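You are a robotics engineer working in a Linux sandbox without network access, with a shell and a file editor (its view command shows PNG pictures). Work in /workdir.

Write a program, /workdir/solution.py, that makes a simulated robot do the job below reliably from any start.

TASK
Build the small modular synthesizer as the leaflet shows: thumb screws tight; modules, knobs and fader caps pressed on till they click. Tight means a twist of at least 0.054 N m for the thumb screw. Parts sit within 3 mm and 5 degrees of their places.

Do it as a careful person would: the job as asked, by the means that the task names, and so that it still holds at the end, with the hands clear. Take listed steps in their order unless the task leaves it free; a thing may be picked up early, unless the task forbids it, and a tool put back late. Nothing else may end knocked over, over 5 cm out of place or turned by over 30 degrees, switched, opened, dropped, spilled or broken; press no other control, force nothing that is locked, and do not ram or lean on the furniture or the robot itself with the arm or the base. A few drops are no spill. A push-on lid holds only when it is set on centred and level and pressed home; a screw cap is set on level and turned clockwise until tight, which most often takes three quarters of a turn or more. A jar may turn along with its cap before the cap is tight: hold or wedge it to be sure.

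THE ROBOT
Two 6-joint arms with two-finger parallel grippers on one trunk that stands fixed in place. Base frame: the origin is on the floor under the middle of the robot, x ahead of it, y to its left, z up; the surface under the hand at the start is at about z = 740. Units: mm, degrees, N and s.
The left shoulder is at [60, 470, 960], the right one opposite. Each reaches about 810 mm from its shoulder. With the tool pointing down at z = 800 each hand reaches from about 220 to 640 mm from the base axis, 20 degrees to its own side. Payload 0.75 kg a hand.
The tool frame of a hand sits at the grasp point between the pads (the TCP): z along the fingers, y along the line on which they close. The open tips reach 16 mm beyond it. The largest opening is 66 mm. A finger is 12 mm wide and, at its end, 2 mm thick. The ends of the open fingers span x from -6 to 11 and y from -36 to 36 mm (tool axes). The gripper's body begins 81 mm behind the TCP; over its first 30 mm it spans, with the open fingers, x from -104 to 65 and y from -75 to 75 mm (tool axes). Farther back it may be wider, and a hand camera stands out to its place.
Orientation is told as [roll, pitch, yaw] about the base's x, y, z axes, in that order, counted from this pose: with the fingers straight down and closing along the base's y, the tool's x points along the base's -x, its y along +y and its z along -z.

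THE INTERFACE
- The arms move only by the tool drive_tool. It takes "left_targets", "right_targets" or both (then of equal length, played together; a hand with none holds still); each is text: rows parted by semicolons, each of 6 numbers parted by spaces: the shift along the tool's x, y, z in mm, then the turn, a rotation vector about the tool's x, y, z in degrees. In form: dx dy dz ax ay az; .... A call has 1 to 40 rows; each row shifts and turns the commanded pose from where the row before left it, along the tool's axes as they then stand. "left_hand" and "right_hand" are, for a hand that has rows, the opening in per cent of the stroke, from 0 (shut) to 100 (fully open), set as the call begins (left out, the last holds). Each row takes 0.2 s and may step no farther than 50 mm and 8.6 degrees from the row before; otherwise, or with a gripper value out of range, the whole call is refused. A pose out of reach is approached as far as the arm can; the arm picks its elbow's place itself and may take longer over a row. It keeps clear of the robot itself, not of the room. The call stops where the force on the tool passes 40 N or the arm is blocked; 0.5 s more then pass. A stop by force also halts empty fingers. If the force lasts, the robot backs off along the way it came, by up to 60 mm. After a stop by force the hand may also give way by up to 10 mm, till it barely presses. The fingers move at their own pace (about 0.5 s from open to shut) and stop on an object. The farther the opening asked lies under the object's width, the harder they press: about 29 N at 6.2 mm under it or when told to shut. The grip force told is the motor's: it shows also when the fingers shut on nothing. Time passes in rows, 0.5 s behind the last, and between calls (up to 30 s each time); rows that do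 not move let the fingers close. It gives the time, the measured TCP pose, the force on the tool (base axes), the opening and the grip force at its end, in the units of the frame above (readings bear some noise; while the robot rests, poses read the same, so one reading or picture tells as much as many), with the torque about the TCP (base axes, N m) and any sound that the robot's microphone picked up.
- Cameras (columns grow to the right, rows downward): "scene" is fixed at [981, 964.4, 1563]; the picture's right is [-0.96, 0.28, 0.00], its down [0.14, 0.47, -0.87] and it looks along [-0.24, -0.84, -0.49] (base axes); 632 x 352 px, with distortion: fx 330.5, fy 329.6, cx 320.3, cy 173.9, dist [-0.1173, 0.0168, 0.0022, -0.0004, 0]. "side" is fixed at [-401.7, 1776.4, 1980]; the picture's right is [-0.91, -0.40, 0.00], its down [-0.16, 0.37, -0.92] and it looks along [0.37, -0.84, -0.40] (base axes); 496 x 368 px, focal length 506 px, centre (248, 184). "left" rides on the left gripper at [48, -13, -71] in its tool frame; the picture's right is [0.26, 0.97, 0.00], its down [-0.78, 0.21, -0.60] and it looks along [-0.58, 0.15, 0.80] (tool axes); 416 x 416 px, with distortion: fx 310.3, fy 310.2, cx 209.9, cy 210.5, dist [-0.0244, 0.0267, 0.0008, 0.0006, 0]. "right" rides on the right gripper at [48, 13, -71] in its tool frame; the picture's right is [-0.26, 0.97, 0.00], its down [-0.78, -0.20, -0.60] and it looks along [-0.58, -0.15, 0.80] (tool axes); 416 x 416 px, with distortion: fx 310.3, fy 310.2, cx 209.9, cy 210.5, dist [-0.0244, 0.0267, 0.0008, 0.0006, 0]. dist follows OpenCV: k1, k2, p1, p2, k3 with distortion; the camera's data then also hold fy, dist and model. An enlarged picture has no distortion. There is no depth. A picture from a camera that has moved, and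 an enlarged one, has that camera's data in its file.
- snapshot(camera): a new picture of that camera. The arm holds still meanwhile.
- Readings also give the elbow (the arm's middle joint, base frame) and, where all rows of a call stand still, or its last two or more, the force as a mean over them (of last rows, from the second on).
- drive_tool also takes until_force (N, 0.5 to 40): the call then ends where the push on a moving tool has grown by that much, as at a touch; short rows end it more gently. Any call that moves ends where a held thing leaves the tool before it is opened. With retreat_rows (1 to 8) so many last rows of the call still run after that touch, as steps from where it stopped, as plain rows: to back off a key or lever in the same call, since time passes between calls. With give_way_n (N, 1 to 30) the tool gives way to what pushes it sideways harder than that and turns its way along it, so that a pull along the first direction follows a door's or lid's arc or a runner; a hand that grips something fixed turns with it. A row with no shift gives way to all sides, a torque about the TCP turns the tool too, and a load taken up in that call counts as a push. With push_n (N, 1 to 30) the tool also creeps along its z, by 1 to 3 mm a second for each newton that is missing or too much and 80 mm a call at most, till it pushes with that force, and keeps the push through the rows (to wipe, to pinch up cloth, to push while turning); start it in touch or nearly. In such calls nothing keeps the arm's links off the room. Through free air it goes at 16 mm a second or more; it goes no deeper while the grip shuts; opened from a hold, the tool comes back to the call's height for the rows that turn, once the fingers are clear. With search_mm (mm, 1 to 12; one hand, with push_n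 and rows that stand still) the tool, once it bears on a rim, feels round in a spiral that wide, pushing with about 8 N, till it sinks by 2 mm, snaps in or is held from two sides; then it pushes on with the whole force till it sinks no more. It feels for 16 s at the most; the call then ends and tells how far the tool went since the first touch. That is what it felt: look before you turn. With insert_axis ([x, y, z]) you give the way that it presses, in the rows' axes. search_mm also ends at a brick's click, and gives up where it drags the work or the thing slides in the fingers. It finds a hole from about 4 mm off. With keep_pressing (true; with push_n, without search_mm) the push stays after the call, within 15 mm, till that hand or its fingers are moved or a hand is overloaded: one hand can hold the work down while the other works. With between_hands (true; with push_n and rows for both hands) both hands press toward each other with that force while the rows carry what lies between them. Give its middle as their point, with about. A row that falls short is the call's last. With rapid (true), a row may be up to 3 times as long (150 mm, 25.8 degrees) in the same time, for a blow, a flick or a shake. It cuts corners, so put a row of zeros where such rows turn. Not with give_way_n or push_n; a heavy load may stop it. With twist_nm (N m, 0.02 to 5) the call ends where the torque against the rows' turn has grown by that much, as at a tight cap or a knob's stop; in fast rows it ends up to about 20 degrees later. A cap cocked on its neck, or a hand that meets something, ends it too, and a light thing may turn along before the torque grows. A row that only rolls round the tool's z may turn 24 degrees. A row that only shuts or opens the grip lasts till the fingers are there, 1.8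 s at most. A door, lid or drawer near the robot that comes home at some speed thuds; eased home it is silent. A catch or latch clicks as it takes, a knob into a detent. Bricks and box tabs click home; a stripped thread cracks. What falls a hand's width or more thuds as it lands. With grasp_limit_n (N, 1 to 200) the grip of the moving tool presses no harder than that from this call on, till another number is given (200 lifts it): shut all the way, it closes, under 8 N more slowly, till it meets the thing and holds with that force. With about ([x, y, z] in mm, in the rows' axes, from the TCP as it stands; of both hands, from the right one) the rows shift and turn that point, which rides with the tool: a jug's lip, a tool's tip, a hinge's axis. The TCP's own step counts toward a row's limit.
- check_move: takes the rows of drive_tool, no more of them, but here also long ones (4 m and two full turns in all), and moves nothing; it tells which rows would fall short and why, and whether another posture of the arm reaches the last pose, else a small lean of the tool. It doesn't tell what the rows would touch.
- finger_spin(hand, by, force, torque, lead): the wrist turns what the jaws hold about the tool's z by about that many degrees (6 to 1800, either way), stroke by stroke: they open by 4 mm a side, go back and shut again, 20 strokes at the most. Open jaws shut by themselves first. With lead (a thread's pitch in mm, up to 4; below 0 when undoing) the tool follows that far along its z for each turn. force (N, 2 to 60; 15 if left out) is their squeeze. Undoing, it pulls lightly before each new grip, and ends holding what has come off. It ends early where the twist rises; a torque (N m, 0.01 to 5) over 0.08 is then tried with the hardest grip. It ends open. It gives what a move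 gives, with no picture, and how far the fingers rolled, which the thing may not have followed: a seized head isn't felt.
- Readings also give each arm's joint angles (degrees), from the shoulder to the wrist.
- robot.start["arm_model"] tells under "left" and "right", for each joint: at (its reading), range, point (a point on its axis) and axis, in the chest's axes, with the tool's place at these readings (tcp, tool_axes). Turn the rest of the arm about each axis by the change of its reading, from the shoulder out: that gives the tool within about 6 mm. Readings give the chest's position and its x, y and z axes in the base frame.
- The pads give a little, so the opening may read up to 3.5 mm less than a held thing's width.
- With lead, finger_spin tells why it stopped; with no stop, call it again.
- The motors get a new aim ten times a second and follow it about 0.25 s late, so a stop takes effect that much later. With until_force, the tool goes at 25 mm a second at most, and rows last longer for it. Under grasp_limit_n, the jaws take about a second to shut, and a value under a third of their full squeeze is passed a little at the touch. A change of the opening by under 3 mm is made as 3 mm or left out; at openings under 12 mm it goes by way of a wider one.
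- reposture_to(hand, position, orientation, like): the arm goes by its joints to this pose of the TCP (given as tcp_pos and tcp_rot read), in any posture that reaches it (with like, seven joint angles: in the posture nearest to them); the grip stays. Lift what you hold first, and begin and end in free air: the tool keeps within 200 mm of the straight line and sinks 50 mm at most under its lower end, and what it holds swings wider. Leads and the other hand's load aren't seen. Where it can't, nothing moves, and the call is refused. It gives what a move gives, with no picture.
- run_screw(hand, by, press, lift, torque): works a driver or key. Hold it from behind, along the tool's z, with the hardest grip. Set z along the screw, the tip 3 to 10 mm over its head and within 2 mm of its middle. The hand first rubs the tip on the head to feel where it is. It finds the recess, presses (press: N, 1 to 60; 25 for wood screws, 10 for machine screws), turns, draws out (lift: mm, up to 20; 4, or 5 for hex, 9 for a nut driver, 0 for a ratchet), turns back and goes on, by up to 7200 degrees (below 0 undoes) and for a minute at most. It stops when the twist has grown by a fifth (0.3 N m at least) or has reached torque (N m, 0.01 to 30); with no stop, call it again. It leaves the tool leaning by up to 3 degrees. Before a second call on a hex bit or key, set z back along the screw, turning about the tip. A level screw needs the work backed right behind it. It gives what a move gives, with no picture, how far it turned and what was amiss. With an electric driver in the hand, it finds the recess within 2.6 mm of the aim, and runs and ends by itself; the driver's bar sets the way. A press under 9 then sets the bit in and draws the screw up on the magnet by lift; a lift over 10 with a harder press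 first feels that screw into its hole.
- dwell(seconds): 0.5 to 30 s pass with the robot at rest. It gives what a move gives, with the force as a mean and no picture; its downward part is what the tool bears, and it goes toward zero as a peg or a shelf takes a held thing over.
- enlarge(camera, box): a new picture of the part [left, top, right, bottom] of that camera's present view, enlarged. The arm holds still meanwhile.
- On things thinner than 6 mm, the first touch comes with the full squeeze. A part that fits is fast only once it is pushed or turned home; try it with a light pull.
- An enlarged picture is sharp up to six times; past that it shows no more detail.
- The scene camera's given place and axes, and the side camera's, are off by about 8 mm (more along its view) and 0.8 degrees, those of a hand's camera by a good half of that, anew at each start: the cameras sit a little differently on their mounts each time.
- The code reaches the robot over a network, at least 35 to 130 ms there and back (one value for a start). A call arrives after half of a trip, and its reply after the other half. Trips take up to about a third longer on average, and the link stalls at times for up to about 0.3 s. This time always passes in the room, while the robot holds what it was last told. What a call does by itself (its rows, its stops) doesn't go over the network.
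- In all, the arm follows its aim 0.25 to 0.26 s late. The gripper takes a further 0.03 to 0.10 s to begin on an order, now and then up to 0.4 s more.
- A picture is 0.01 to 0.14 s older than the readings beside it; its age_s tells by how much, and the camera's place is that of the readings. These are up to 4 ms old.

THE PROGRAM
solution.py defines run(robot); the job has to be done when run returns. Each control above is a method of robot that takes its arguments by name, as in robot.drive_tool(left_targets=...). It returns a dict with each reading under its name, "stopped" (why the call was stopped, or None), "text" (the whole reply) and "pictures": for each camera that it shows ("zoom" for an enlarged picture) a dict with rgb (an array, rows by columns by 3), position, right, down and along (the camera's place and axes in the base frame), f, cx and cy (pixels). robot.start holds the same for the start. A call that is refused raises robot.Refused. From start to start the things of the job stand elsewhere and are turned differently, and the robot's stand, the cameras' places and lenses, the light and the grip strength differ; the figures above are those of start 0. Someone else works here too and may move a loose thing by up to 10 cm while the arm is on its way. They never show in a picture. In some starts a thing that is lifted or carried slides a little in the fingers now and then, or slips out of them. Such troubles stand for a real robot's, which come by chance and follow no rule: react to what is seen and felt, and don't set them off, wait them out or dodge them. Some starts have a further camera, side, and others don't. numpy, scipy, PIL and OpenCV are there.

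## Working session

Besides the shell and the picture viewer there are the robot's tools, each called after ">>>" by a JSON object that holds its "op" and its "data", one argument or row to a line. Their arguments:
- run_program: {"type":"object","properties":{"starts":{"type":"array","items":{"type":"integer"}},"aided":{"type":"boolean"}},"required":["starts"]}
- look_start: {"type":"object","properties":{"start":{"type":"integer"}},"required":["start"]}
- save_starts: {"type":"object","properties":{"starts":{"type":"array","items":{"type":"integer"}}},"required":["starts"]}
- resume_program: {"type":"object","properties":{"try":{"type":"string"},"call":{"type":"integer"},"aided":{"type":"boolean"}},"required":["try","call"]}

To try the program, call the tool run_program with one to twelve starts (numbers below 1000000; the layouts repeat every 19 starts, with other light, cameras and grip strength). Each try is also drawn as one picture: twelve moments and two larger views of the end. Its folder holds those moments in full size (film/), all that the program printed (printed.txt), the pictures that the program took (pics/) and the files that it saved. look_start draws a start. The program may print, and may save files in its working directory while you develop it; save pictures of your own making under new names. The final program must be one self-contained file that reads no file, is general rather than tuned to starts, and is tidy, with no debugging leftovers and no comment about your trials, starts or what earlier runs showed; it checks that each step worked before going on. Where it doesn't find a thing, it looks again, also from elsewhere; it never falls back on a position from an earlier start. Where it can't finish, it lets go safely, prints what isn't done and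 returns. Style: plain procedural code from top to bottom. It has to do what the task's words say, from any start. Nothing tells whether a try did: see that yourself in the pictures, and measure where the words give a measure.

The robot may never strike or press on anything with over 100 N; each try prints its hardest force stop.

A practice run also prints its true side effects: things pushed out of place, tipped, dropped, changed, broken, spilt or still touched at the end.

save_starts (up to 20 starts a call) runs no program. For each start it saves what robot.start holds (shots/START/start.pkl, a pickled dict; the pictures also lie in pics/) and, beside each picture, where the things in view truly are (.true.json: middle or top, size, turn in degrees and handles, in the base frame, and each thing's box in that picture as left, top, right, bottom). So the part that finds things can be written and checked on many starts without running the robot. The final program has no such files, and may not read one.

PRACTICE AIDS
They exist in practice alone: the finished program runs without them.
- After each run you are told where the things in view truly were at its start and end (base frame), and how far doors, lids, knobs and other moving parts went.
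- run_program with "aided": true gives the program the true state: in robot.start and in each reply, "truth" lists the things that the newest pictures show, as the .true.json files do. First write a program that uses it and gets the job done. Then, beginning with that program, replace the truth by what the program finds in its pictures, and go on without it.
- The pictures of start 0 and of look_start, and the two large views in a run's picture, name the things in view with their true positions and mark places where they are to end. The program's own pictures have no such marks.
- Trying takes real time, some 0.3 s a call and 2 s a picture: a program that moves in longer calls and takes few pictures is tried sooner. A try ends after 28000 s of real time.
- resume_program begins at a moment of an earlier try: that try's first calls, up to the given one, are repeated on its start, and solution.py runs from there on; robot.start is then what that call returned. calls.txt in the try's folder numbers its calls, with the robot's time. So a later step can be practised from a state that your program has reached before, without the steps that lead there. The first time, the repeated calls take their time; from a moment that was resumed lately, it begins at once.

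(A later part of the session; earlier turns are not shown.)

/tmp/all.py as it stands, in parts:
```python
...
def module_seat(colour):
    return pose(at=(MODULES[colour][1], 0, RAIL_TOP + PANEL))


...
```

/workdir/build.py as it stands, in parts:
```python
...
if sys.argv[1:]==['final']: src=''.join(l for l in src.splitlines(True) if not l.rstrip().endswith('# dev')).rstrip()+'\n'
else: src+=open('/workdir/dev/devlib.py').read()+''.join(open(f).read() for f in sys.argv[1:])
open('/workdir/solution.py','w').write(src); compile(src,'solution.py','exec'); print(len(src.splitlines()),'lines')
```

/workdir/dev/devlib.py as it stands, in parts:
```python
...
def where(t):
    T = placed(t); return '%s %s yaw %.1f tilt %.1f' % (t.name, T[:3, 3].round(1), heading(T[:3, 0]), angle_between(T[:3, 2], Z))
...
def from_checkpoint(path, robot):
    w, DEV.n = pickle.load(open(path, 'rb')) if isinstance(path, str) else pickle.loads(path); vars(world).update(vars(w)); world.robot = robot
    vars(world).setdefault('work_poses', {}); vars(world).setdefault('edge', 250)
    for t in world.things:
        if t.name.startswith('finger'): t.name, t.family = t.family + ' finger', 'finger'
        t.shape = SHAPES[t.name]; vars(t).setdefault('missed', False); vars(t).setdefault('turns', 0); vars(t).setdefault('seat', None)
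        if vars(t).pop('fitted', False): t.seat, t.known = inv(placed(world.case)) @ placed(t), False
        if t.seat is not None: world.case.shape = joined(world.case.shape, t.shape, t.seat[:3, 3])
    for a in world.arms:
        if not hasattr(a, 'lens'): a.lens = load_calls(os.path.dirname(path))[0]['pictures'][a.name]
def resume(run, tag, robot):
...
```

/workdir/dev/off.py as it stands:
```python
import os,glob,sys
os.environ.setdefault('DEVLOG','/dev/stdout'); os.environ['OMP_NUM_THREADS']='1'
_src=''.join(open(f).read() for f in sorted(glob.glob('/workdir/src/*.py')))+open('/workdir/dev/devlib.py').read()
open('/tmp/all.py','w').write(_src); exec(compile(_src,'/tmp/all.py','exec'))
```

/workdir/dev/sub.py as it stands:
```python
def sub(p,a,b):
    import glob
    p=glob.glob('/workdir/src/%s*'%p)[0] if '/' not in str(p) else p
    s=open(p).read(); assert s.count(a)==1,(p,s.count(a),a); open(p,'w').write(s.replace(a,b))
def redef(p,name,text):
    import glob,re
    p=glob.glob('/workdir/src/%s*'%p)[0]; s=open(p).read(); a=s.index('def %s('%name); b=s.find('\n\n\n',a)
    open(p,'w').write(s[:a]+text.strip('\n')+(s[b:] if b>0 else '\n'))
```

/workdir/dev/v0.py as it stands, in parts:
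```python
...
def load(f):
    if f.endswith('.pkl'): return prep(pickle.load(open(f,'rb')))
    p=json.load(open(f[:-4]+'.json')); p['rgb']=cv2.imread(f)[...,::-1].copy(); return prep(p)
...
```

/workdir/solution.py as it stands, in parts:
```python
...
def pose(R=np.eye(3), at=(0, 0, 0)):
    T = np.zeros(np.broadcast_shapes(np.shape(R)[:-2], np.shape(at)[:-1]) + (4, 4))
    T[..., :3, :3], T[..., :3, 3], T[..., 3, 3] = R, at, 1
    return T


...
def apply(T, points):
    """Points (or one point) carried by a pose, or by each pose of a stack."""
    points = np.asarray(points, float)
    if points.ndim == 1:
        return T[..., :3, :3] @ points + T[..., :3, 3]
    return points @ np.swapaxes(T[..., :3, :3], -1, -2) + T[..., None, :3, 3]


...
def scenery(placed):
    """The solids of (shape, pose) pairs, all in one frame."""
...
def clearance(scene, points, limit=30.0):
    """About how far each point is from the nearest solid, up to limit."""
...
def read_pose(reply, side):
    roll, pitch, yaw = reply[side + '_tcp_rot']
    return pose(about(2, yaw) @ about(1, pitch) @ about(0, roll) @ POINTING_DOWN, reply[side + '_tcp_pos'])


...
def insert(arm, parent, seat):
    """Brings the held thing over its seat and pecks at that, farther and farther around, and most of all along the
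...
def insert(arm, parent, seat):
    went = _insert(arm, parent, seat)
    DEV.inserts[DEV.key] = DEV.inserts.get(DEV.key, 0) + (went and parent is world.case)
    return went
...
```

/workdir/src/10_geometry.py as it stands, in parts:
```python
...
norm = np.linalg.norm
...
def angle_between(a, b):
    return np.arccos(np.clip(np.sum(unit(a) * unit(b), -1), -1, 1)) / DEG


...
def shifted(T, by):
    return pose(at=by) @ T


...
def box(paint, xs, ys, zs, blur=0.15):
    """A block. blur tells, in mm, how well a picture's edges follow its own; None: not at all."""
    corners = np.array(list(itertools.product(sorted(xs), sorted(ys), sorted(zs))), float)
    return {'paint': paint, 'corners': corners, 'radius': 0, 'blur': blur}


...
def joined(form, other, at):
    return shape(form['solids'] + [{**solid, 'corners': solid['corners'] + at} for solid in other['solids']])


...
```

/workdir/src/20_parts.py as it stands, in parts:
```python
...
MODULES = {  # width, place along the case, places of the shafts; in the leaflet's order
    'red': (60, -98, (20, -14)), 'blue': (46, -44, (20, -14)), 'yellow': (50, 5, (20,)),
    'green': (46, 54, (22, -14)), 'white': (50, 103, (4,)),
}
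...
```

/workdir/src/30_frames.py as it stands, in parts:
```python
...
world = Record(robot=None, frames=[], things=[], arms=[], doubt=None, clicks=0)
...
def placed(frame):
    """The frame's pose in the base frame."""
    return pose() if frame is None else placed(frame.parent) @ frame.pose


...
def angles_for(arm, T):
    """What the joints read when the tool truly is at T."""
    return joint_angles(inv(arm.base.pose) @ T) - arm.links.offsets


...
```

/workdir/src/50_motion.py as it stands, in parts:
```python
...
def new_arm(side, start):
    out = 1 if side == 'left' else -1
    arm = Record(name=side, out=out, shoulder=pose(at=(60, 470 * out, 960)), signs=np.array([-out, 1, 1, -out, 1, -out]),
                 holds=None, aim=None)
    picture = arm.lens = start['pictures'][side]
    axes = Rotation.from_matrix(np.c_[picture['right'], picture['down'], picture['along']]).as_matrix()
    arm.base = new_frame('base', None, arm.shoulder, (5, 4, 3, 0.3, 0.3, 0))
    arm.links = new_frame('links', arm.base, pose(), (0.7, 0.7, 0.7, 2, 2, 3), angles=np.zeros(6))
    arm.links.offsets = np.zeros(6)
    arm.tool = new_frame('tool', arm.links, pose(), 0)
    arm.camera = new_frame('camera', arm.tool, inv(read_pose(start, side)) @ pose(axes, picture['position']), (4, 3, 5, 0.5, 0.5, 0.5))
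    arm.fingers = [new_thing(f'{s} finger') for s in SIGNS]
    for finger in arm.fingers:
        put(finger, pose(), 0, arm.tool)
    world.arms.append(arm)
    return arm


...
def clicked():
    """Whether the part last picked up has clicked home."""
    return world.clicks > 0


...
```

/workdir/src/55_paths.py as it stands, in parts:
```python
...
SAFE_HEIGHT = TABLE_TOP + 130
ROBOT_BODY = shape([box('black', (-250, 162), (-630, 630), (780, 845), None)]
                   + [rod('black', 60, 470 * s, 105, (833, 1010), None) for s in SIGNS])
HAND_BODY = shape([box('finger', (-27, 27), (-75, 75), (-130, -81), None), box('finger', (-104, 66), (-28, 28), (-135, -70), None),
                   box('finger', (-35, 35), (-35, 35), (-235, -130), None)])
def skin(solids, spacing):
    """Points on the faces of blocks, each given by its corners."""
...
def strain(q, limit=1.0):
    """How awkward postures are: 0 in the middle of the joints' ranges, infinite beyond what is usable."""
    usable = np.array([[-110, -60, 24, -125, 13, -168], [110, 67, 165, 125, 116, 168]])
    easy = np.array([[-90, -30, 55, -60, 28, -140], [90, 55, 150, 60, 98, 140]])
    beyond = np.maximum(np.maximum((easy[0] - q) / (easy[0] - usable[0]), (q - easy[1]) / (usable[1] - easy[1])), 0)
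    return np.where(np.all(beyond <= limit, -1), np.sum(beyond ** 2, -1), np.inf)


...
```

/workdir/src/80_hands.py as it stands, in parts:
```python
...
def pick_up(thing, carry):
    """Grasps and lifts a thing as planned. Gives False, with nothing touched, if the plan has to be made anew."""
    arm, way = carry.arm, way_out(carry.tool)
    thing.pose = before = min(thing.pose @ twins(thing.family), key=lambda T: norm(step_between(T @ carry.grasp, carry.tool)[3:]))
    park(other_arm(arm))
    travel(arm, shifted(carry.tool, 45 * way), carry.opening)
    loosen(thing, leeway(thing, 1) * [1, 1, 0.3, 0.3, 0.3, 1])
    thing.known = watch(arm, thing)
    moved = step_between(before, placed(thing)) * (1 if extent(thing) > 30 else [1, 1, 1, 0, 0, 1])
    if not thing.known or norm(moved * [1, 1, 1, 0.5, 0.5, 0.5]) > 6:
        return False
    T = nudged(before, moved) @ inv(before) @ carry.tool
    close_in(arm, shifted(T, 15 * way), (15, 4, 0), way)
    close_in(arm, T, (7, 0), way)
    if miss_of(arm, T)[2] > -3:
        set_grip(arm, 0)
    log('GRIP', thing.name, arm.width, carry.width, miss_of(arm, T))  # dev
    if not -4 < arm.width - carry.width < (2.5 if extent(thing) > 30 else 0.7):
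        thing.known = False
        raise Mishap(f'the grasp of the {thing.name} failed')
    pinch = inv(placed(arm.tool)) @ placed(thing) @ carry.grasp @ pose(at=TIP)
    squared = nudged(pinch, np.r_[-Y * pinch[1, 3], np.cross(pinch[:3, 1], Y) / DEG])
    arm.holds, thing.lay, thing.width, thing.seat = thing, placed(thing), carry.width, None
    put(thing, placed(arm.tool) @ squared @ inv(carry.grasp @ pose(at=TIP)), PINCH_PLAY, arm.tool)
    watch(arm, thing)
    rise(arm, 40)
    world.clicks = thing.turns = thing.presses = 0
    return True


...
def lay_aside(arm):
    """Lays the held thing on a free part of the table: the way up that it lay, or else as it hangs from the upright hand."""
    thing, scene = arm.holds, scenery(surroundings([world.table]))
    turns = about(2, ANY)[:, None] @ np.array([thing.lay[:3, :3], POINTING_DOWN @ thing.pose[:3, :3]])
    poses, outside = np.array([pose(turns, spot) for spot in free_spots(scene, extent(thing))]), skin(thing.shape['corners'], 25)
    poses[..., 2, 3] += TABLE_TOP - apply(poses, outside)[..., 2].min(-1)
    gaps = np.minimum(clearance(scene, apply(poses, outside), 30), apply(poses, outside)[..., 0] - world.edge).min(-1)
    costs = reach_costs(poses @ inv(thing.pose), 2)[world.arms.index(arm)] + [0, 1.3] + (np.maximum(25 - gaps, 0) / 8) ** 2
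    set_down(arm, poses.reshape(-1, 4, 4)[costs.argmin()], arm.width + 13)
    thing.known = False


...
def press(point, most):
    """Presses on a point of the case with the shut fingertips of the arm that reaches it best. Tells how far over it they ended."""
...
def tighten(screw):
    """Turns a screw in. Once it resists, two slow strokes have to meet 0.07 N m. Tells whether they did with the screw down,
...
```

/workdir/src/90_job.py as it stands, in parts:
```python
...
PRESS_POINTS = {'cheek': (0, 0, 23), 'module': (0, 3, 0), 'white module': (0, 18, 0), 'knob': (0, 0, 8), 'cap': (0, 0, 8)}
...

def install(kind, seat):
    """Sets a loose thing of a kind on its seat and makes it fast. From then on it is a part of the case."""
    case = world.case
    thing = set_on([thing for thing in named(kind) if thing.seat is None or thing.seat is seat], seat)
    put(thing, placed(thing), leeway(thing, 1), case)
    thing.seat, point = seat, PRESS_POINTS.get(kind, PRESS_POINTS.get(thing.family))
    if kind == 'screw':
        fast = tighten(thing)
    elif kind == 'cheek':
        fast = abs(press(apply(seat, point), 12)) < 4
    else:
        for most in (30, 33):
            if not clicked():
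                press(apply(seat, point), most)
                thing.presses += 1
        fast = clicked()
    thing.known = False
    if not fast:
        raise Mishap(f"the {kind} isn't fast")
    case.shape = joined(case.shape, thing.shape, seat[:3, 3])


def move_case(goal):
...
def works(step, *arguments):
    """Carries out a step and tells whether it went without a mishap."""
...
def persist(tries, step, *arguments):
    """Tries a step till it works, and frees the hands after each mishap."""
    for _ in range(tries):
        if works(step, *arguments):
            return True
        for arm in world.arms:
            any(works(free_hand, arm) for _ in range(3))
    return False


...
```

```bash
cd /workdir; sed -n 8,49p src/55_paths.py; grep -ah "out of reach" runs/0{31,32,41}_*/log.txt | sed 's/.*row [0-9]*: //; s/; short.*//' | sort | uniq -c; cat > /tmp/b.py <<'EOF'
import pickle,numpy as np,os,sys,re
os.environ['DEVLOG']='/dev/null'; sys.path.insert(0,'.')
from solution import *
sc=scenery([(ROBOT_BODY,pose())]); pts=skin(HAND_BODY['corners'],8)
for s in (149,147,134,135,140,146):
    f=open(f'runs/041_start{s}/calls.pkl','rb'); st=pickle.load(f); last=0; ok=[]
    while True:
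        try: n,kw,r=pickle.load(f)
        except EOFError: break
        if n!='drive_tool': continue
        side='right' if 'right_targets' in kw else 'left'; T=read_pose(r,side)
        if T[0,3]>340: continue
        g=clearance(sc,apply(T,pts),80); k=g.argmin()
        if 'out of reach' in r['text']:
            if r['time']>last+25: print(s,r['time'],side,r[side+'_tcp_pos'],r[side+'_tcp_rot'],'gap %.0f'%g[k],pts[k].round(),apply(T,pts[k]).round(),re.search(r'\(row.*',r['text'])[0][8:70])
            last=r['time']
        elif r['time']>last+6: ok.append((round(g[k]),r['time'],pts[k].round().tolist(),apply(T,pts[k]).round().tolist()))
    print(s,'closest ok',sorted(ok)[:2])
EOF
python3 /tmp/b.py
```

```text
def skin(solids, spacing):
    """Points on the faces of blocks, each given by its corners."""
    points = []
    for corners in solids:
        grid = corners.reshape(2, 2, 2, 3)
        counts = [int(norm(np.diff(grid, axis=k), axis=-1).max() / spacing) + 2 for k in range(3)]
        a, b, c = (np.linspace((1, 0), (0, 1), count) for count in counts)
        outer = np.pad(np.zeros(np.subtract(counts, 2), bool), 1, constant_values=True)
        points.append(np.einsum('ai,bj,ck,ijkx->abcx', a, b, c, grid)[outer])
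    return np.concatenate(points)


FINGER_SKIN = np.r_[skin(SHAPES['1 finger']['corners'][:2], 20),
                    skin([wedge('finger', ((-9, 12.2), (2.1, 11), -4), ((-1.8, 8.2), (0.1, 2.2), 16.3))['corners']], 7.5)]
HAND_SKIN = np.r_[skin([box('finger', *sides)['corners'] for sides in (
    ((-27, 27), (-75, 75), (-130, -81)), ((-104, -27), (-23, 23), (-135, -81)), ((40, 66), (-2, 28), (-100, -66)))], 19),
    skin([box('finger', (-35, 35), (-35, 35), (-235, -150))['corners']], 45)]


def hand_points(arm, opening):
    finger = FINGER_SKIN + opening / 2 * Y
    return np.r_[finger, finger * [1, -1, 1], HAND_SKIN * [1, -arm.out, 1]]


def obstacles(arm, but=()):
    """All that the arm could run into, the robot and its other hand too."""
    robot = [(ROBOT_BODY, pose()), (HAND_BODY, placed(other_arm(arm).tool))]
    return scenery([(thing.shape, placed(thing)) for thing in known_things([arm.tool, *but])] + robot)


def other_arm(arm):
    return world.left if arm is world.right else world.right


def room(arm, scene, T, opening):
    """The hand's least clearance at each pose, less a margin that grows from the fingertips backward."""
    points = hand_points(arm, opening)
    return np.min(clearance(scene, apply(T, points)) - np.clip(0.06 * (16 - points[:, 2]), 0, 6), -1)


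      1  562.4 MISHAP a place is out of reach
      1  564.9 MISHAP a place is out of reach
      1  567.1 MISHAP a place is out of reach
      1  734.0 MISHAP a place is out of reach
      1  758.6 MISHAP a place is out of reach
    125 the arm would meet the robot's body
149 1565.9 right [257.9, -140.6, 771.6] [0.7, 20.4, 117.0] gap 5 [-27.  75. -88.] [ 166. -124.  846.] the arm would meet the robot's body; short by 4.0 mm and 1.0 d
149 1661.1 right [256.5, -143.5, 770.7] [1.5, 21.5, 116.0] gap 4 [-27.  75. -88.] [ 166. -123.  844.] the arm would meet the robot's body; short by 11.0 mm and 0.0 
149 1782.1 right [257.2, -144.6, 773.3] [0.3, 20.9, 116.3] gap 3 [-27.  75. -88.] [ 165. -127.  846.] the arm would meet the robot's body; short by 4.0 mm and 0.0 d
149 closest ok [(3, 1688.2, [-27.0, 75.0, -88.0], [165.0, -124.0, 847.0]), (3, 1718.4, [-27.0, 75.0, -88.0], [164.0, -126.0, 846.0])]
147 1261.5 right [253.3, -155.2, 775.1] [0.7, 25.3, -92.7] gap 12 [-27. -75. -88.] [ 174. -213.  842.] the arm would meet the robot's body; short by 10.0 mm and 0.0 
147 1477.9 right [250.8, -135.2, 766.7] [-0.7, 8.9, 89.8] gap 13 [ -4.  75. -81.] [ 175. -119.  845.] the arm would meet the robot's body; short by 4.0 mm and 0.0 d
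147 closest ok [(6, 2272.4, [-104.0, 28.0, -70.0], [167.0, -167.0, 848.0]), (7, 2273.3, [-104.0, 28.0, -70.0], [169.0, -166.0, 841.0])]
134 closest ok [(57, 1995.8, [-104.0, 28.0, -70.0], [197.0, -62.0, 890.0]), (57, 1997.1, [-104.0, 28.0, -70.0], [197.0, -64.0, 890.0])]
135 closest ok [(31, 2437.5, [-104.0, 28.0, -70.0], [170.0, 37.0, 875.0]), (34, 2467.4, [-104.0, 28.0, -70.0], [170.0, 38.0, 878.0])]
140 closest ok [(10, 1885.6, [-81.0, 28.0, -70.0], [161.0, -245.0, 855.0]), (10, 1886.8, [-81.0, 28.0, -70.0], [161.0, -245.0, 855.0])]
146 closest ok [(13, 3276.5, [-27.0, -75.0, -81.0], [175.0, -83.0, 815.0]), (14, 3277.5, [-27.0, -75.0, -81.0], [176.0, -82.0, 811.0])]
```

```bash
cd /workdir; python3 - <<'EOF'
exec(open('dev/sub.py').read())
sub('55',"box('black', (-250, 162), (-630, 630), (780, 845), None)","box('black', (-250, 172), (-630, 630), (770, 855), None)")
sub('50',"holds=None, aim=None)","holds=None, aim=None, failures=[])")
redef('70','reach_costs','''
def ill_luck(arm, tools):
    """How often, beyond the first time, the step at hand has gone wrong with the tool near each of some poses."""
    weights = [[100, 100, 100, 1], [100, 100, 100, 1], [100, 100, 100, 0.5]]
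    return np.maximum(sum(norm((tools - T)[..., :3, :] * weights, axis=(-2, -1)) < 40 for T in arm.failures) - 1, 0)


def reach_costs(tools, lean_cost):
    """What poses of the tool cost each arm. Leaning and strained postures cost more, and those that keep failing."""
    lean = angle_between(tools[..., :3, 2], -Z)
    cost = np.where(lean > 75, np.inf, lean_cost * (lean / 45) ** 2)
    return np.array([cost + 1.5 * strain(angles_for(arm, tools)) + 0.5 * strain(angles_for(arm, shifted(tools, 40 * Z)))
                     + 3 * ill_luck(arm, tools) for arm in world.arms])
''')
sub('80',"    world.clicks = thing.turns = thing.presses = 0\n","")
sub('80',"thing.width, thing.seat = thing, placed(thing), carry.width, None\n","thing.width, thing.seat = thing, placed(thing), carry.width, None\n    thing.turns = thing.presses = 0\n")
sub('50','"""Whether the part last picked up has clicked home."""','"""Whether the part at hand has clicked home."""')
sub('90','''def install(kind, seat):''','''def press_point(kind, seat):
    return apply(seat, PRESS_POINTS.get(kind) or PRESS_POINTS[kind.split()[-1]])


def press_loosened(seat):
    """If a catch was heard to let go, presses the modules again, from the one nearest to a seat on, till it takes."""
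    for colour in sorted(MODULES, key=lambda colour: abs(MODULES[colour][1] - seat[0, 3])):
        if world.clicks < 0:
            press(press_point(colour + ' module', module_seat(colour)), 27)


def install(kind, seat):''')
sub('90',"    thing.seat, point = seat, PRESS_POINTS.get(kind, PRESS_POINTS.get(thing.family))\n","    thing.seat = seat\n")
sub('90',"        fast = tighten(thing)\n","        press_loosened(seat)\n        fast = tighten(thing)\n        press_loosened(seat)\n")
sub('90',"press(apply(seat, point), 12)","press(press_point(kind, seat), 12)")
sub('90',"press(apply(seat, point), most)","press(press_point(kind, seat), most)")
sub('90',"    case.shape = joined(case.shape, thing.shape, seat[:3, 3])\n","    case.shape = joined(case.shape, thing.shape, seat[:3, 3])\n    world.clicks, world.left.failures, world.right.failures = 0, [], []\n")
sub('90',"        for arm in world.arms:\n            any(works(free_hand","        for arm in world.arms:\n            arm.failures.append(placed(arm.tool))\n            any(works(free_hand")
sub('dev/devlib.py',"    for a in world.arms:\n        if not hasattr(a, 'lens')","    world.clicks = min(getattr(world, 'clicks', 0), 0)\n    for t in world.things: vars(t).setdefault('presses', 0)\n    for a in world.arms:\n        a.failures = []\n        if not hasattr(a, 'lens')")
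sub('dev/devlib.py',"        if t.seat is not None: world.case.shape","        if t.seat is not None: world.case.shape")
EOF
grep -n "def placed" -A4 src/*.py | cut -d- -f3-; grep -n "ROBOT_BODY" src/*.py | cut -c1-120; awk '$2>1866 && $2<1876' runs/041_start134/calls.txt; awk '$1>=1868 && $1<1876' runs/041_start134/log.txt | cut -c1-140; cat dev/upto.py | head -20; cat dev/dry.py | head -30
```

```text
src/30_frames.py:32:def placed(frame):
    """The frame's pose in the base frame."""
    return pose() if frame is None else placed(frame.parent) @ frame.pose


src/55_paths.py:4:ROBOT_BODY = shape([box('black', (-250, 172), (-630, 630), (770, 855), None)]
src/55_paths.py:36:    robot = [(ROBOT_BODY, pose()), (HAND_BODY, placed(other_arm(arm).tool))]
src/70_plan.py:36:    return [(thing.shape, placed(thing)) for thing in things] + [(ROBOT_BODY, pose())]
1388 1866.3 s drive_tool
1389 1868.0 s drive_tool
1390 1868.1 s enlarge
1391 1872.4 s drive_tool
1392 1872.5 s snapshot
1393 1874.1 s drive_tool
1394 1875.3 s drive_tool
1868.0    . r 5 [320.7 -37.5 824.4] lag [ 0.07 -2.51 -0.28 -0.04  0.27  0.08] F [ 1.  1. -6.] w 26.9 0.0
1868.0 view 284 watch -1_finger:0.67 1_finger:0.55 -1_finger:0.27 1_finger:0.32 case:0.87 screw:0.79
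1868.0        screw [318.8 -38.9 799.3] yaw 57.5 tilt 1.4 in tool [ 0.76  1.01 25.29] [ 0.05  0.02 -1.  ]
1868.0 LEFT screw [-0.33 -0.07  4.64  0.94 -0.85  0.  ] False
1872.4    . r 18 [322.4 -37.  836.7] lag [-0.   -0.51 -0.04  0.09  0.14  0.07] F [ 7. 11. -3.] w 26.9 0.0
1872.4 view 285 watch -1_finger:0.67 1_finger:0.55 -1_finger:0.27 1_finger:0.32 case:0.94 screw:0.61
1872.4        case [380.6  61.1 739.1] yaw -92.7 tilt 0.3 in tool [ 87.36 -71.18  99.62] [ 0.02 -0.01 -1.  ]
1874.1    . r 4 [322.7 -36.9 816.9] lag [ 0.07  1.11 -0.16 -0.13  0.02  0.41] F [-3. -4.  3.] w 26.9 0.0
1875.3    . r 3 [322.4 -38.1 800.5] lag [ 0.08  0.39 -0.31 -0.04  0.14  0.14] F [-2. -2.  3.] w 26.9 0.1
"""upto.py RUN TAG CALL OUT: replays a run with its own code from a checkpoint up to a call, and pickles the world"""
import os,sys,pickle,re
os.environ['DEVLOG']='/tmp/upto_%s.txt'%sys.argv[1]; os.environ['OMP_NUM_THREADS']='1'
RUN='/workdir/runs/'+sys.argv[1]; TAG=sys.argv[2]; N=int(sys.argv[3]); os.makedirs('/tmp/rp',exist_ok=True); os.chdir('/tmp/rp')
exec(open(RUN+'/solution.py').read())
class Replay:
    Refused=KeyError
    def __init__(s): s.start,s.calls=load_calls(RUN); s.i=int(re.search(r'CHECKPOINT %s call (\d+)'%TAG,open(RUN+'/log.txt',errors='ignore').read())[1])
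    def __getattr__(s,name):
        def call(**kw):
            if s.i==N: world.robot=None; pickle.dump((world,DEV.n),open(sys.argv[4],'wb')); print('saved at',DEV.t); os._exit(0)
            n,k,r=s.calls[s.i]; s.i+=1; assert n==name,(s.i,n,name)
            return {**r,'pictures':{c:decoded(p) for c,p in r['pictures'].items()}}
        return call
DEV.save=False; checkpoint=lambda tag:0
w,DEV.n=pickle.load(open(RUN+'/cp_%s.pkl'%TAG,'rb')); vars(world).update(vars(w)); world.robot=Replay()
assemble(leaflet_steps()[0 if TAG=='survey' else int(TAG[1:]):])
import os; os.environ['DEVLOG']='/dev/null'
exec(open('/workdir/dev/off.py').read())
last={}
def log_plan(thing,ends,cost,checks): last['cost']=cost
def log(*a):
    if a[0]=='work pose': out.append('[W %.0f/%.0f %d,%d,%d]'%(a[1],a[2],a[3][0],a[3][1],a[4]))
for run in sys.argv[1:]:
    from_checkpoint(f'/workdir/runs/{run}/cp_survey.pkl',None); out=[]; case=world.case; t0=time.time(); done=set()
    for kind,seat in leaflet_steps():
        m=kind.endswith('module')
        if kind!='cheek' and m not in done: done.add(m); put(case,work_pose(m),0)
        things=[t for t in named(kind) if t.seat is None and t.known]; goal=placed(case)@seat; s=kind.split()[-1][:2]+':'
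        things.sort(key=lambda thing: norm((placed(thing) - goal)[:3, 3]) - 500 * placed(thing)[2, 2])
        for thing in things:
            for k in range(5):
                put(thing, rested(scenery(surroundings([thing])), thing, placed(thing)), 0)
                c=plan(thing,goal)
                if not c: s+='X'; break
                s+=('%.0f'%last['cost'] if k==0 else '')+c.arm.name[0]+"s"*int(c.width==3); put(thing,c.target,0)
                if c.final: break
            if c: break
        else: s+='!!'+where(thing)
        out.append(s); put(thing,goal,0,case); thing.seat=seat; thing.known=False; case.shape=joined(case.shape,thing.shape,seat[:3,3])
    print(run,'L',int(run.split('start')[1])%19,' '.join(out),'%.0fs'%(time.time()-t0),flush=True)
```

```bash
cd /workdir && ls && ls runs | tail -20 && wc -l src/* solution.py final_035.py
```

```text
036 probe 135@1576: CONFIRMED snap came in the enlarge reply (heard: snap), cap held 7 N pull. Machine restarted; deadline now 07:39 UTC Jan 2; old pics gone
037 probe 146@1230: green module z 784, screw z 789 still turned 24 deg at ~0.07 Nm -> count 146 as NOT tight (run 035 = 11/12 physically: 135 ok, 146 doubtful)
038 probe: 146's green module was tilted 2 deg and UNLATCHED (snap came when screw forced), screw jammed 0.8 turn early -> 146 = real failure. Guess: long edge rides on yellow's edge. Fix plan: hear in all replies, count snaps-pops, check module flush, screw needs >=5.9 turns.
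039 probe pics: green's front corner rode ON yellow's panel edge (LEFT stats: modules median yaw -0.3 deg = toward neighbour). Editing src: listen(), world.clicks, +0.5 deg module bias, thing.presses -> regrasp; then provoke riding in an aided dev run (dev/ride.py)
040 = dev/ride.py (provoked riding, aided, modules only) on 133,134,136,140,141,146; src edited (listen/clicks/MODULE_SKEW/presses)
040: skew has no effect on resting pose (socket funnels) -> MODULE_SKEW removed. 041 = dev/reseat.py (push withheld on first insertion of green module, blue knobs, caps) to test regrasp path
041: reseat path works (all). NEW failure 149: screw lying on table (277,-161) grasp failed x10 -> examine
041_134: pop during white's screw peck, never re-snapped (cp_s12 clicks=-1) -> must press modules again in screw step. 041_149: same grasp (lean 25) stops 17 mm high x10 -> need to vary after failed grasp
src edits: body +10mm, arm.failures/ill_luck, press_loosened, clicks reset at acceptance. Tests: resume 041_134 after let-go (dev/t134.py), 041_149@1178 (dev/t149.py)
build.py
dev
final_033.py
final_035.py
lsthings.py
m.py
pics
runs
shots
solution.py
src
src_025
src_026
src_028
src_031
src_032
src_033
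src_035
start0
v
035_start146
035_start147
035_start149
035_start150
036_start135
037_start146
038_start146
039_start146
040_start133
040_start134
040_start136
040_start140
040_start141
040_start146
041_start134
041_start135
041_start140
041_start146
041_start147
041_start149
    18 src/00_head.py
   202 src/10_geometry.py
    80 src/20_parts.py
   137 src/30_frames.py
   259 src/40_vision.py
   178 src/50_motion.py
   132 src/55_paths.py
   149 src/60_find.py
   289 src/65_survey.py
   134 src/70_plan.py
    51 src/75_case.py
   328 src/80_hands.py
   205 src/90_job.py
  2260 solution.py
  2101 final_035.py
  6523 total
```

```bash
cd /workdir && diff -ru src_035 src | head -400
```

```text
diff -ru src_035/30_frames.py src/30_frames.py
--- src_035/30_frames.py	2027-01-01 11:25:20.725316318 +0000
+++ src/30_frames.py	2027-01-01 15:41:01.834086045 +0000
@@ -2,7 +2,7 @@
 # Each thing and each link of an arm is a frame: a pose in its parent's axes with six unknowns.
 # world.doubt is the covariance of all these unknowns.
 
-world = Record(robot=None, frames=[], things=[], arms=[], doubt=None, clicked=False)
+world = Record(robot=None, frames=[], things=[], arms=[], doubt=None, clicks=0)
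 
 
 def new_frame(name, parent, T, doubt, **more):
@@ -16,7 +16,7 @@
 
 def new_thing(kind):
     thing = new_frame(kind, None, pose(), 0, family=kind.split()[-1], shape=SHAPES[kind], known=False,
-                      support=None, missed=False, seat=None, turns=0)
+                      support=None, missed=False, seat=None, turns=0, presses=0)
     world.things.append(thing)
     return thing
 
diff -ru src_035/50_motion.py src/50_motion.py
--- src_035/50_motion.py	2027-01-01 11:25:20.725604238 +0000
+++ src/50_motion.py	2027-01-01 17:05:49.800255799 +0000
@@ -17,7 +17,7 @@
 def new_arm(side, start):
     out = 1 if side == 'left' else -1
     arm = Record(name=side, out=out, shoulder=pose(at=(60, 470 * out, 960)), signs=np.array([-out, 1, 1, -out, 1, -out]),
-                 holds=None, aim=None)
+                 holds=None, aim=None, failures=[])
     picture = arm.lens = start['pictures'][side]
     axes = Rotation.from_matrix(np.c_[picture['right'], picture['down'], picture['along']]).as_matrix()
     arm.base = new_frame('base', None, arm.shoulder, (5, 4, 3, 0.3, 0.3, 0))
@@ -76,16 +76,27 @@
     return arm.holds is not None and arm.width < min(2, arm.holds.width - 4)
 
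 
+def listen(reply):
+    """Counts the catches that are heard to take, less those heard to let go again. Any reply may tell of them."""
+    heard = str(reply.get('heard'))
+    world.clicks += heard.count('snap') + heard.count('click') - heard.count('pop')
+    return reply
+
+
+def clicked():
+    """Whether the part at hand has clicked home."""
+    return world.clicks > 0
+
+
 def drive(arm, aims, opening=None, **options):
     """Commands a row for each set of joint angles, and the opening in mm. A stop that wasn't asked for is a mishap."""
     rows = rows_of(arm, aims)
     if opening is not None:
         options[arm.name + '_hand'] = float(np.clip(100 * opening / STROKE, 0, 100))
     for first in range(0, len(rows), 40):
-        reply = world.robot.drive_tool(**{arm.name + '_targets': '; '.join(rows[first:first + 40])}, **options)
+        reply = listen(world.robot.drive_tool(**{arm.name + '_targets': '; '.join(rows[first:first + 40])}, **options))
         take_readings(reply)
         log_reply(arm, reply, aims[-1], len(rows))  # dev
-        world.clicked |= any(sound in str(reply.get('heard')) for sound in ('snap', 'click'))
         cut_short = reply['stopped'] or 'out of reach' in reply['text']
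         if cut_short:
             break
diff -ru src_035/55_paths.py src/55_paths.py
--- src_035/55_paths.py	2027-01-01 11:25:20.725473558 +0000
+++ src/55_paths.py	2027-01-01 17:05:49.799006839 +0000
@@ -1,7 +1,7 @@
 # ---------------------------------------------------------------- free postures and paths
 
 SAFE_HEIGHT = TABLE_TOP + 130
-ROBOT_BODY = shape([box('black', (-250, 162), (-630, 630), (780, 845), None)]
+ROBOT_BODY = shape([box('black', (-250, 172), (-630, 630), (770, 855), None)]
                    + [rod('black', 60, 470 * s, 105, (833, 1010), None) for s in SIGNS])
 HAND_BODY = shape([box('finger', (-27, 27), (-75, 75), (-130, -81), None), box('finger', (-104, 66), (-28, 28), (-135, -70), None),
                    box('finger', (-35, 35), (-35, 35), (-235, -130), None)])
@@ -126,7 +126,7 @@
         half = np.clip(whole.focal[0] * size / 2 / norm(point - whole.camera[:3, 3]), whole.size[0] / 12, whole.size.min() / 2)
         middle = np.clip(project(whole, point), half, whole.size - half)
         frame = [int(value) for value in np.r_[middle - half, middle + half]]
-        return view_of(arm, world.robot.enlarge(camera=arm.name, box=frame)['pictures']['zoom'])
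-    return view_of(arm, world.robot.snapshot(camera=arm.name)['pictures'][arm.name])
+        return view_of(arm, listen(world.robot.enlarge(camera=arm.name, box=frame))['pictures']['zoom'])
+    return view_of(arm, listen(world.robot.snapshot(camera=arm.name))['pictures'][arm.name])
 
 
diff -ru src_035/70_plan.py src/70_plan.py
--- src_035/70_plan.py	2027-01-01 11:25:20.725588938 +0000
+++ src/70_plan.py	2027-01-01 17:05:49.799691939 +0000
@@ -42,12 +42,18 @@
     return max((min(room(arm, scene, way, width + extra).min(), 4), width + extra) for extra in (4, 7, 13))
 
 
+def ill_luck(arm, tools):
+    """How often, beyond the first time, the step at hand has gone wrong with the tool near each of some poses."""
+    weights = [[100, 100, 100, 1], [100, 100, 100, 1], [100, 100, 100, 0.5]]
+    return np.maximum(sum(norm((tools - T)[..., :3, :] * weights, axis=(-2, -1)) < 40 for T in arm.failures) - 1, 0)
+
+
 def reach_costs(tools, lean_cost):
-    """What poses of the tool cost each arm. Leaning and strained postures cost more."""
+    """What poses of the tool cost each arm. Leaning and strained postures cost more, and those that keep failing."""
     lean = angle_between(tools[..., :3, 2], -Z)
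     cost = np.where(lean > 75, np.inf, lean_cost * (lean / 45) ** 2)
     return np.array([cost + 1.5 * strain(angles_for(arm, tools)) + 0.5 * strain(angles_for(arm, shifted(tools, 40 * Z)))
-                     for arm in world.arms])
+                     + 3 * ill_luck(arm, tools) for arm in world.arms])
 
 
 def station(thing, T, grasps, lean_cost=1.0, rolls=(0,), cost=0):
diff -ru src_035/80_hands.py src/80_hands.py
--- src_035/80_hands.py	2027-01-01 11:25:20.725630208 +0000
+++ src/80_hands.py	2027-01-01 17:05:49.800148819 +0000
@@ -57,11 +57,11 @@
         raise Mishap(f'the grasp of the {thing.name} failed')
     pinch = inv(placed(arm.tool)) @ placed(thing) @ carry.grasp @ pose(at=TIP)
     squared = nudged(pinch, np.r_[-Y * pinch[1, 3], np.cross(pinch[:3, 1], Y) / DEG])
-    arm.holds, thing.lay, thing.width, thing.seat, thing.turns = thing, placed(thing), carry.width, None, 0
+    arm.holds, thing.lay, thing.width, thing.seat = thing, placed(thing), carry.width, None
+    thing.turns = thing.presses = 0
     put(thing, placed(arm.tool) @ squared @ inv(carry.grasp @ pose(at=TIP)), PINCH_PLAY, arm.tool)
     watch(arm, thing)
     rise(arm, 40)
-    world.clicked = False
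     return True
 
 
@@ -117,8 +117,8 @@
         nudge(arm, tool_for(arm, parent, seat, offset + height * Z), point)
         log('      rel', off_seat(thing, parent, seat))  # dev
     log('PECK', thing.name, offset, off_seat(thing, parent, seat), arm.force.round())  # dev
-    if world.clicked or not -6.5 < off_seat(thing, parent, seat)[2] < inside:
-        return world.clicked
+    if clicked() or not -6.5 < off_seat(thing, parent, seat)[2] < inside:
+        return clicked()
     return check_hold(arm) and off_seat(thing, parent, seat)[2] < inside + 1 and angle_between(placed(thing)[:3, 2], Z) < 14
 
 
@@ -181,7 +181,7 @@
 def push(arm, most, point=TIP):
     """Pushes straight down with a point of the tool, harder and harder, till a click or that many newtons."""
     for _ in range(14):
-        if world.clicked or arm.force[2] > most or norm(arm.force) > most + 3:
+        if clicked() or arm.force[2] > most or norm(arm.force) > most + 3:
             break
         effect = jacobian(arm.links.angles + arm.links.offsets, point)
         drive(arm, [arm.aim - 3.5 * effect[2] / (1000 * DEG * STIFFNESS)] * 3)
@@ -215,7 +215,7 @@
     close_in(arm, T, (18, 8, 3, *range(0, -10, -2)))
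     if miss_of(arm, T)[2] < 2.2:  # else there is nothing to press on
         push(arm, most)
-    log('PRESSED', world.clicked, arm.name, miss_of(arm, T), arm.force)  # dev
+    log('PRESSED', clicked(), arm.name, miss_of(arm, T), arm.force)  # dev
     height = -miss_of(arm, T)[2]
     ease(arm)
     rise(arm, 40)
diff -ru src_035/90_job.py src/90_job.py
--- src_035/90_job.py	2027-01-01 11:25:20.725653528 +0000
+++ src/90_job.py	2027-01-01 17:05:49.801019910 +0000
@@ -58,12 +58,12 @@
 
 def set_on(things, seat):
     """Sets one of some like things on a seat and gives that one. One that was set there before is taken to be there
-    still unless it is seen elsewhere: making it fast will tell."""
+    still unless it is seen elsewhere: making it fast will tell. One that was pressed in vain is lifted and set on anew."""
     case, height = world.case, MOUTHS[things[0].family] - 2
     find_lost(things)
     for thing in things:
         threaded = thing.turns > 1 and norm(off_seat(thing, case, seat)[:2]) < 8
-        if sits(thing, seat, height) or thing.seat is seat and (threaded or not thing.known):
+        if sits(thing, seat, height) and thing.presses < 4 or thing.seat is seat and (threaded or not thing.known):
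             return thing
         thing.seat = None
     thing, carry, target = fetch(things, seat)
@@ -75,32 +75,47 @@
     put(thing, placed(case) @ shifted(target, 4.5 * Z * (thing.family == 'screw')), leeway(thing, 1), case)
     loosen(case, leeway(case, 1))
     thing.seat, thing.known = seat, watch(carry.arm, thing)
-    log('LEFT', thing.name, off_seat(thing, case, target), world.clicked)  # dev
+    log('LEFT', thing.name, off_seat(thing, case, target), clicked())  # dev
     find_moved()
-    if not (world.clicked or sits(thing, seat, height)) and examine(carry.arm, thing, placed(thing)) and not sits(thing, seat, height):
+    if not (clicked() or sits(thing, seat, height)) and examine(carry.arm, thing, placed(thing)) and not sits(thing, seat, height):
         raise Mishap(f"the {thing.name} isn't on its seat")
     return thing
 
 
+def press_point(kind, seat):
+    return apply(seat, PRESS_POINTS.get(kind) or PRESS_POINTS[kind.split()[-1]])
+
+
+def press_loosened(seat):
+    """If a catch was heard to let go, presses the modules again, from the one nearest to a seat on, till it takes."""
+    for colour in sorted(MODULES, key=lambda colour: abs(MODULES[colour][1] - seat[0, 3])):
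+        if world.clicks < 0:
+            press(press_point(colour + ' module', module_seat(colour)), 27)
+
+
 def install(kind, seat):
     """Sets a loose thing of a kind on its seat and makes it fast. From then on it is a part of the case."""
     case = world.case
     thing = set_on([thing for thing in named(kind) if thing.seat is None or thing.seat is seat], seat)
     put(thing, placed(thing), leeway(thing, 1), case)
-    thing.seat, point = seat, PRESS_POINTS.get(kind, PRESS_POINTS.get(thing.family))
+    thing.seat = seat
     if kind == 'screw':
+        press_loosened(seat)
         fast = tighten(thing)
+        press_loosened(seat)
     elif kind == 'cheek':
-        fast = abs(press(apply(seat, point), 12)) < 4
+        fast = abs(press(press_point(kind, seat), 12)) < 4
     else:
         for most in (30, 33):
-            if not world.clicked:
-                press(apply(seat, point), most)
-        fast = world.clicked
+            if not clicked():
+                press(press_point(kind, seat), most)
+                thing.presses += 1
+        fast = clicked()
     thing.known = False
     if not fast:
         raise Mishap(f"the {kind} isn't fast")
     case.shape = joined(case.shape, thing.shape, seat[:3, 3])
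+    world.clicks, world.left.failures, world.right.failures = 0, [], []
 
 
 def move_case(goal):
@@ -150,6 +165,7 @@
         if works(step, *arguments):
             return True
         for arm in world.arms:
+            arm.failures.append(placed(arm.tool))
             any(works(free_hand, arm) for _ in range(3))
     return False
 
```

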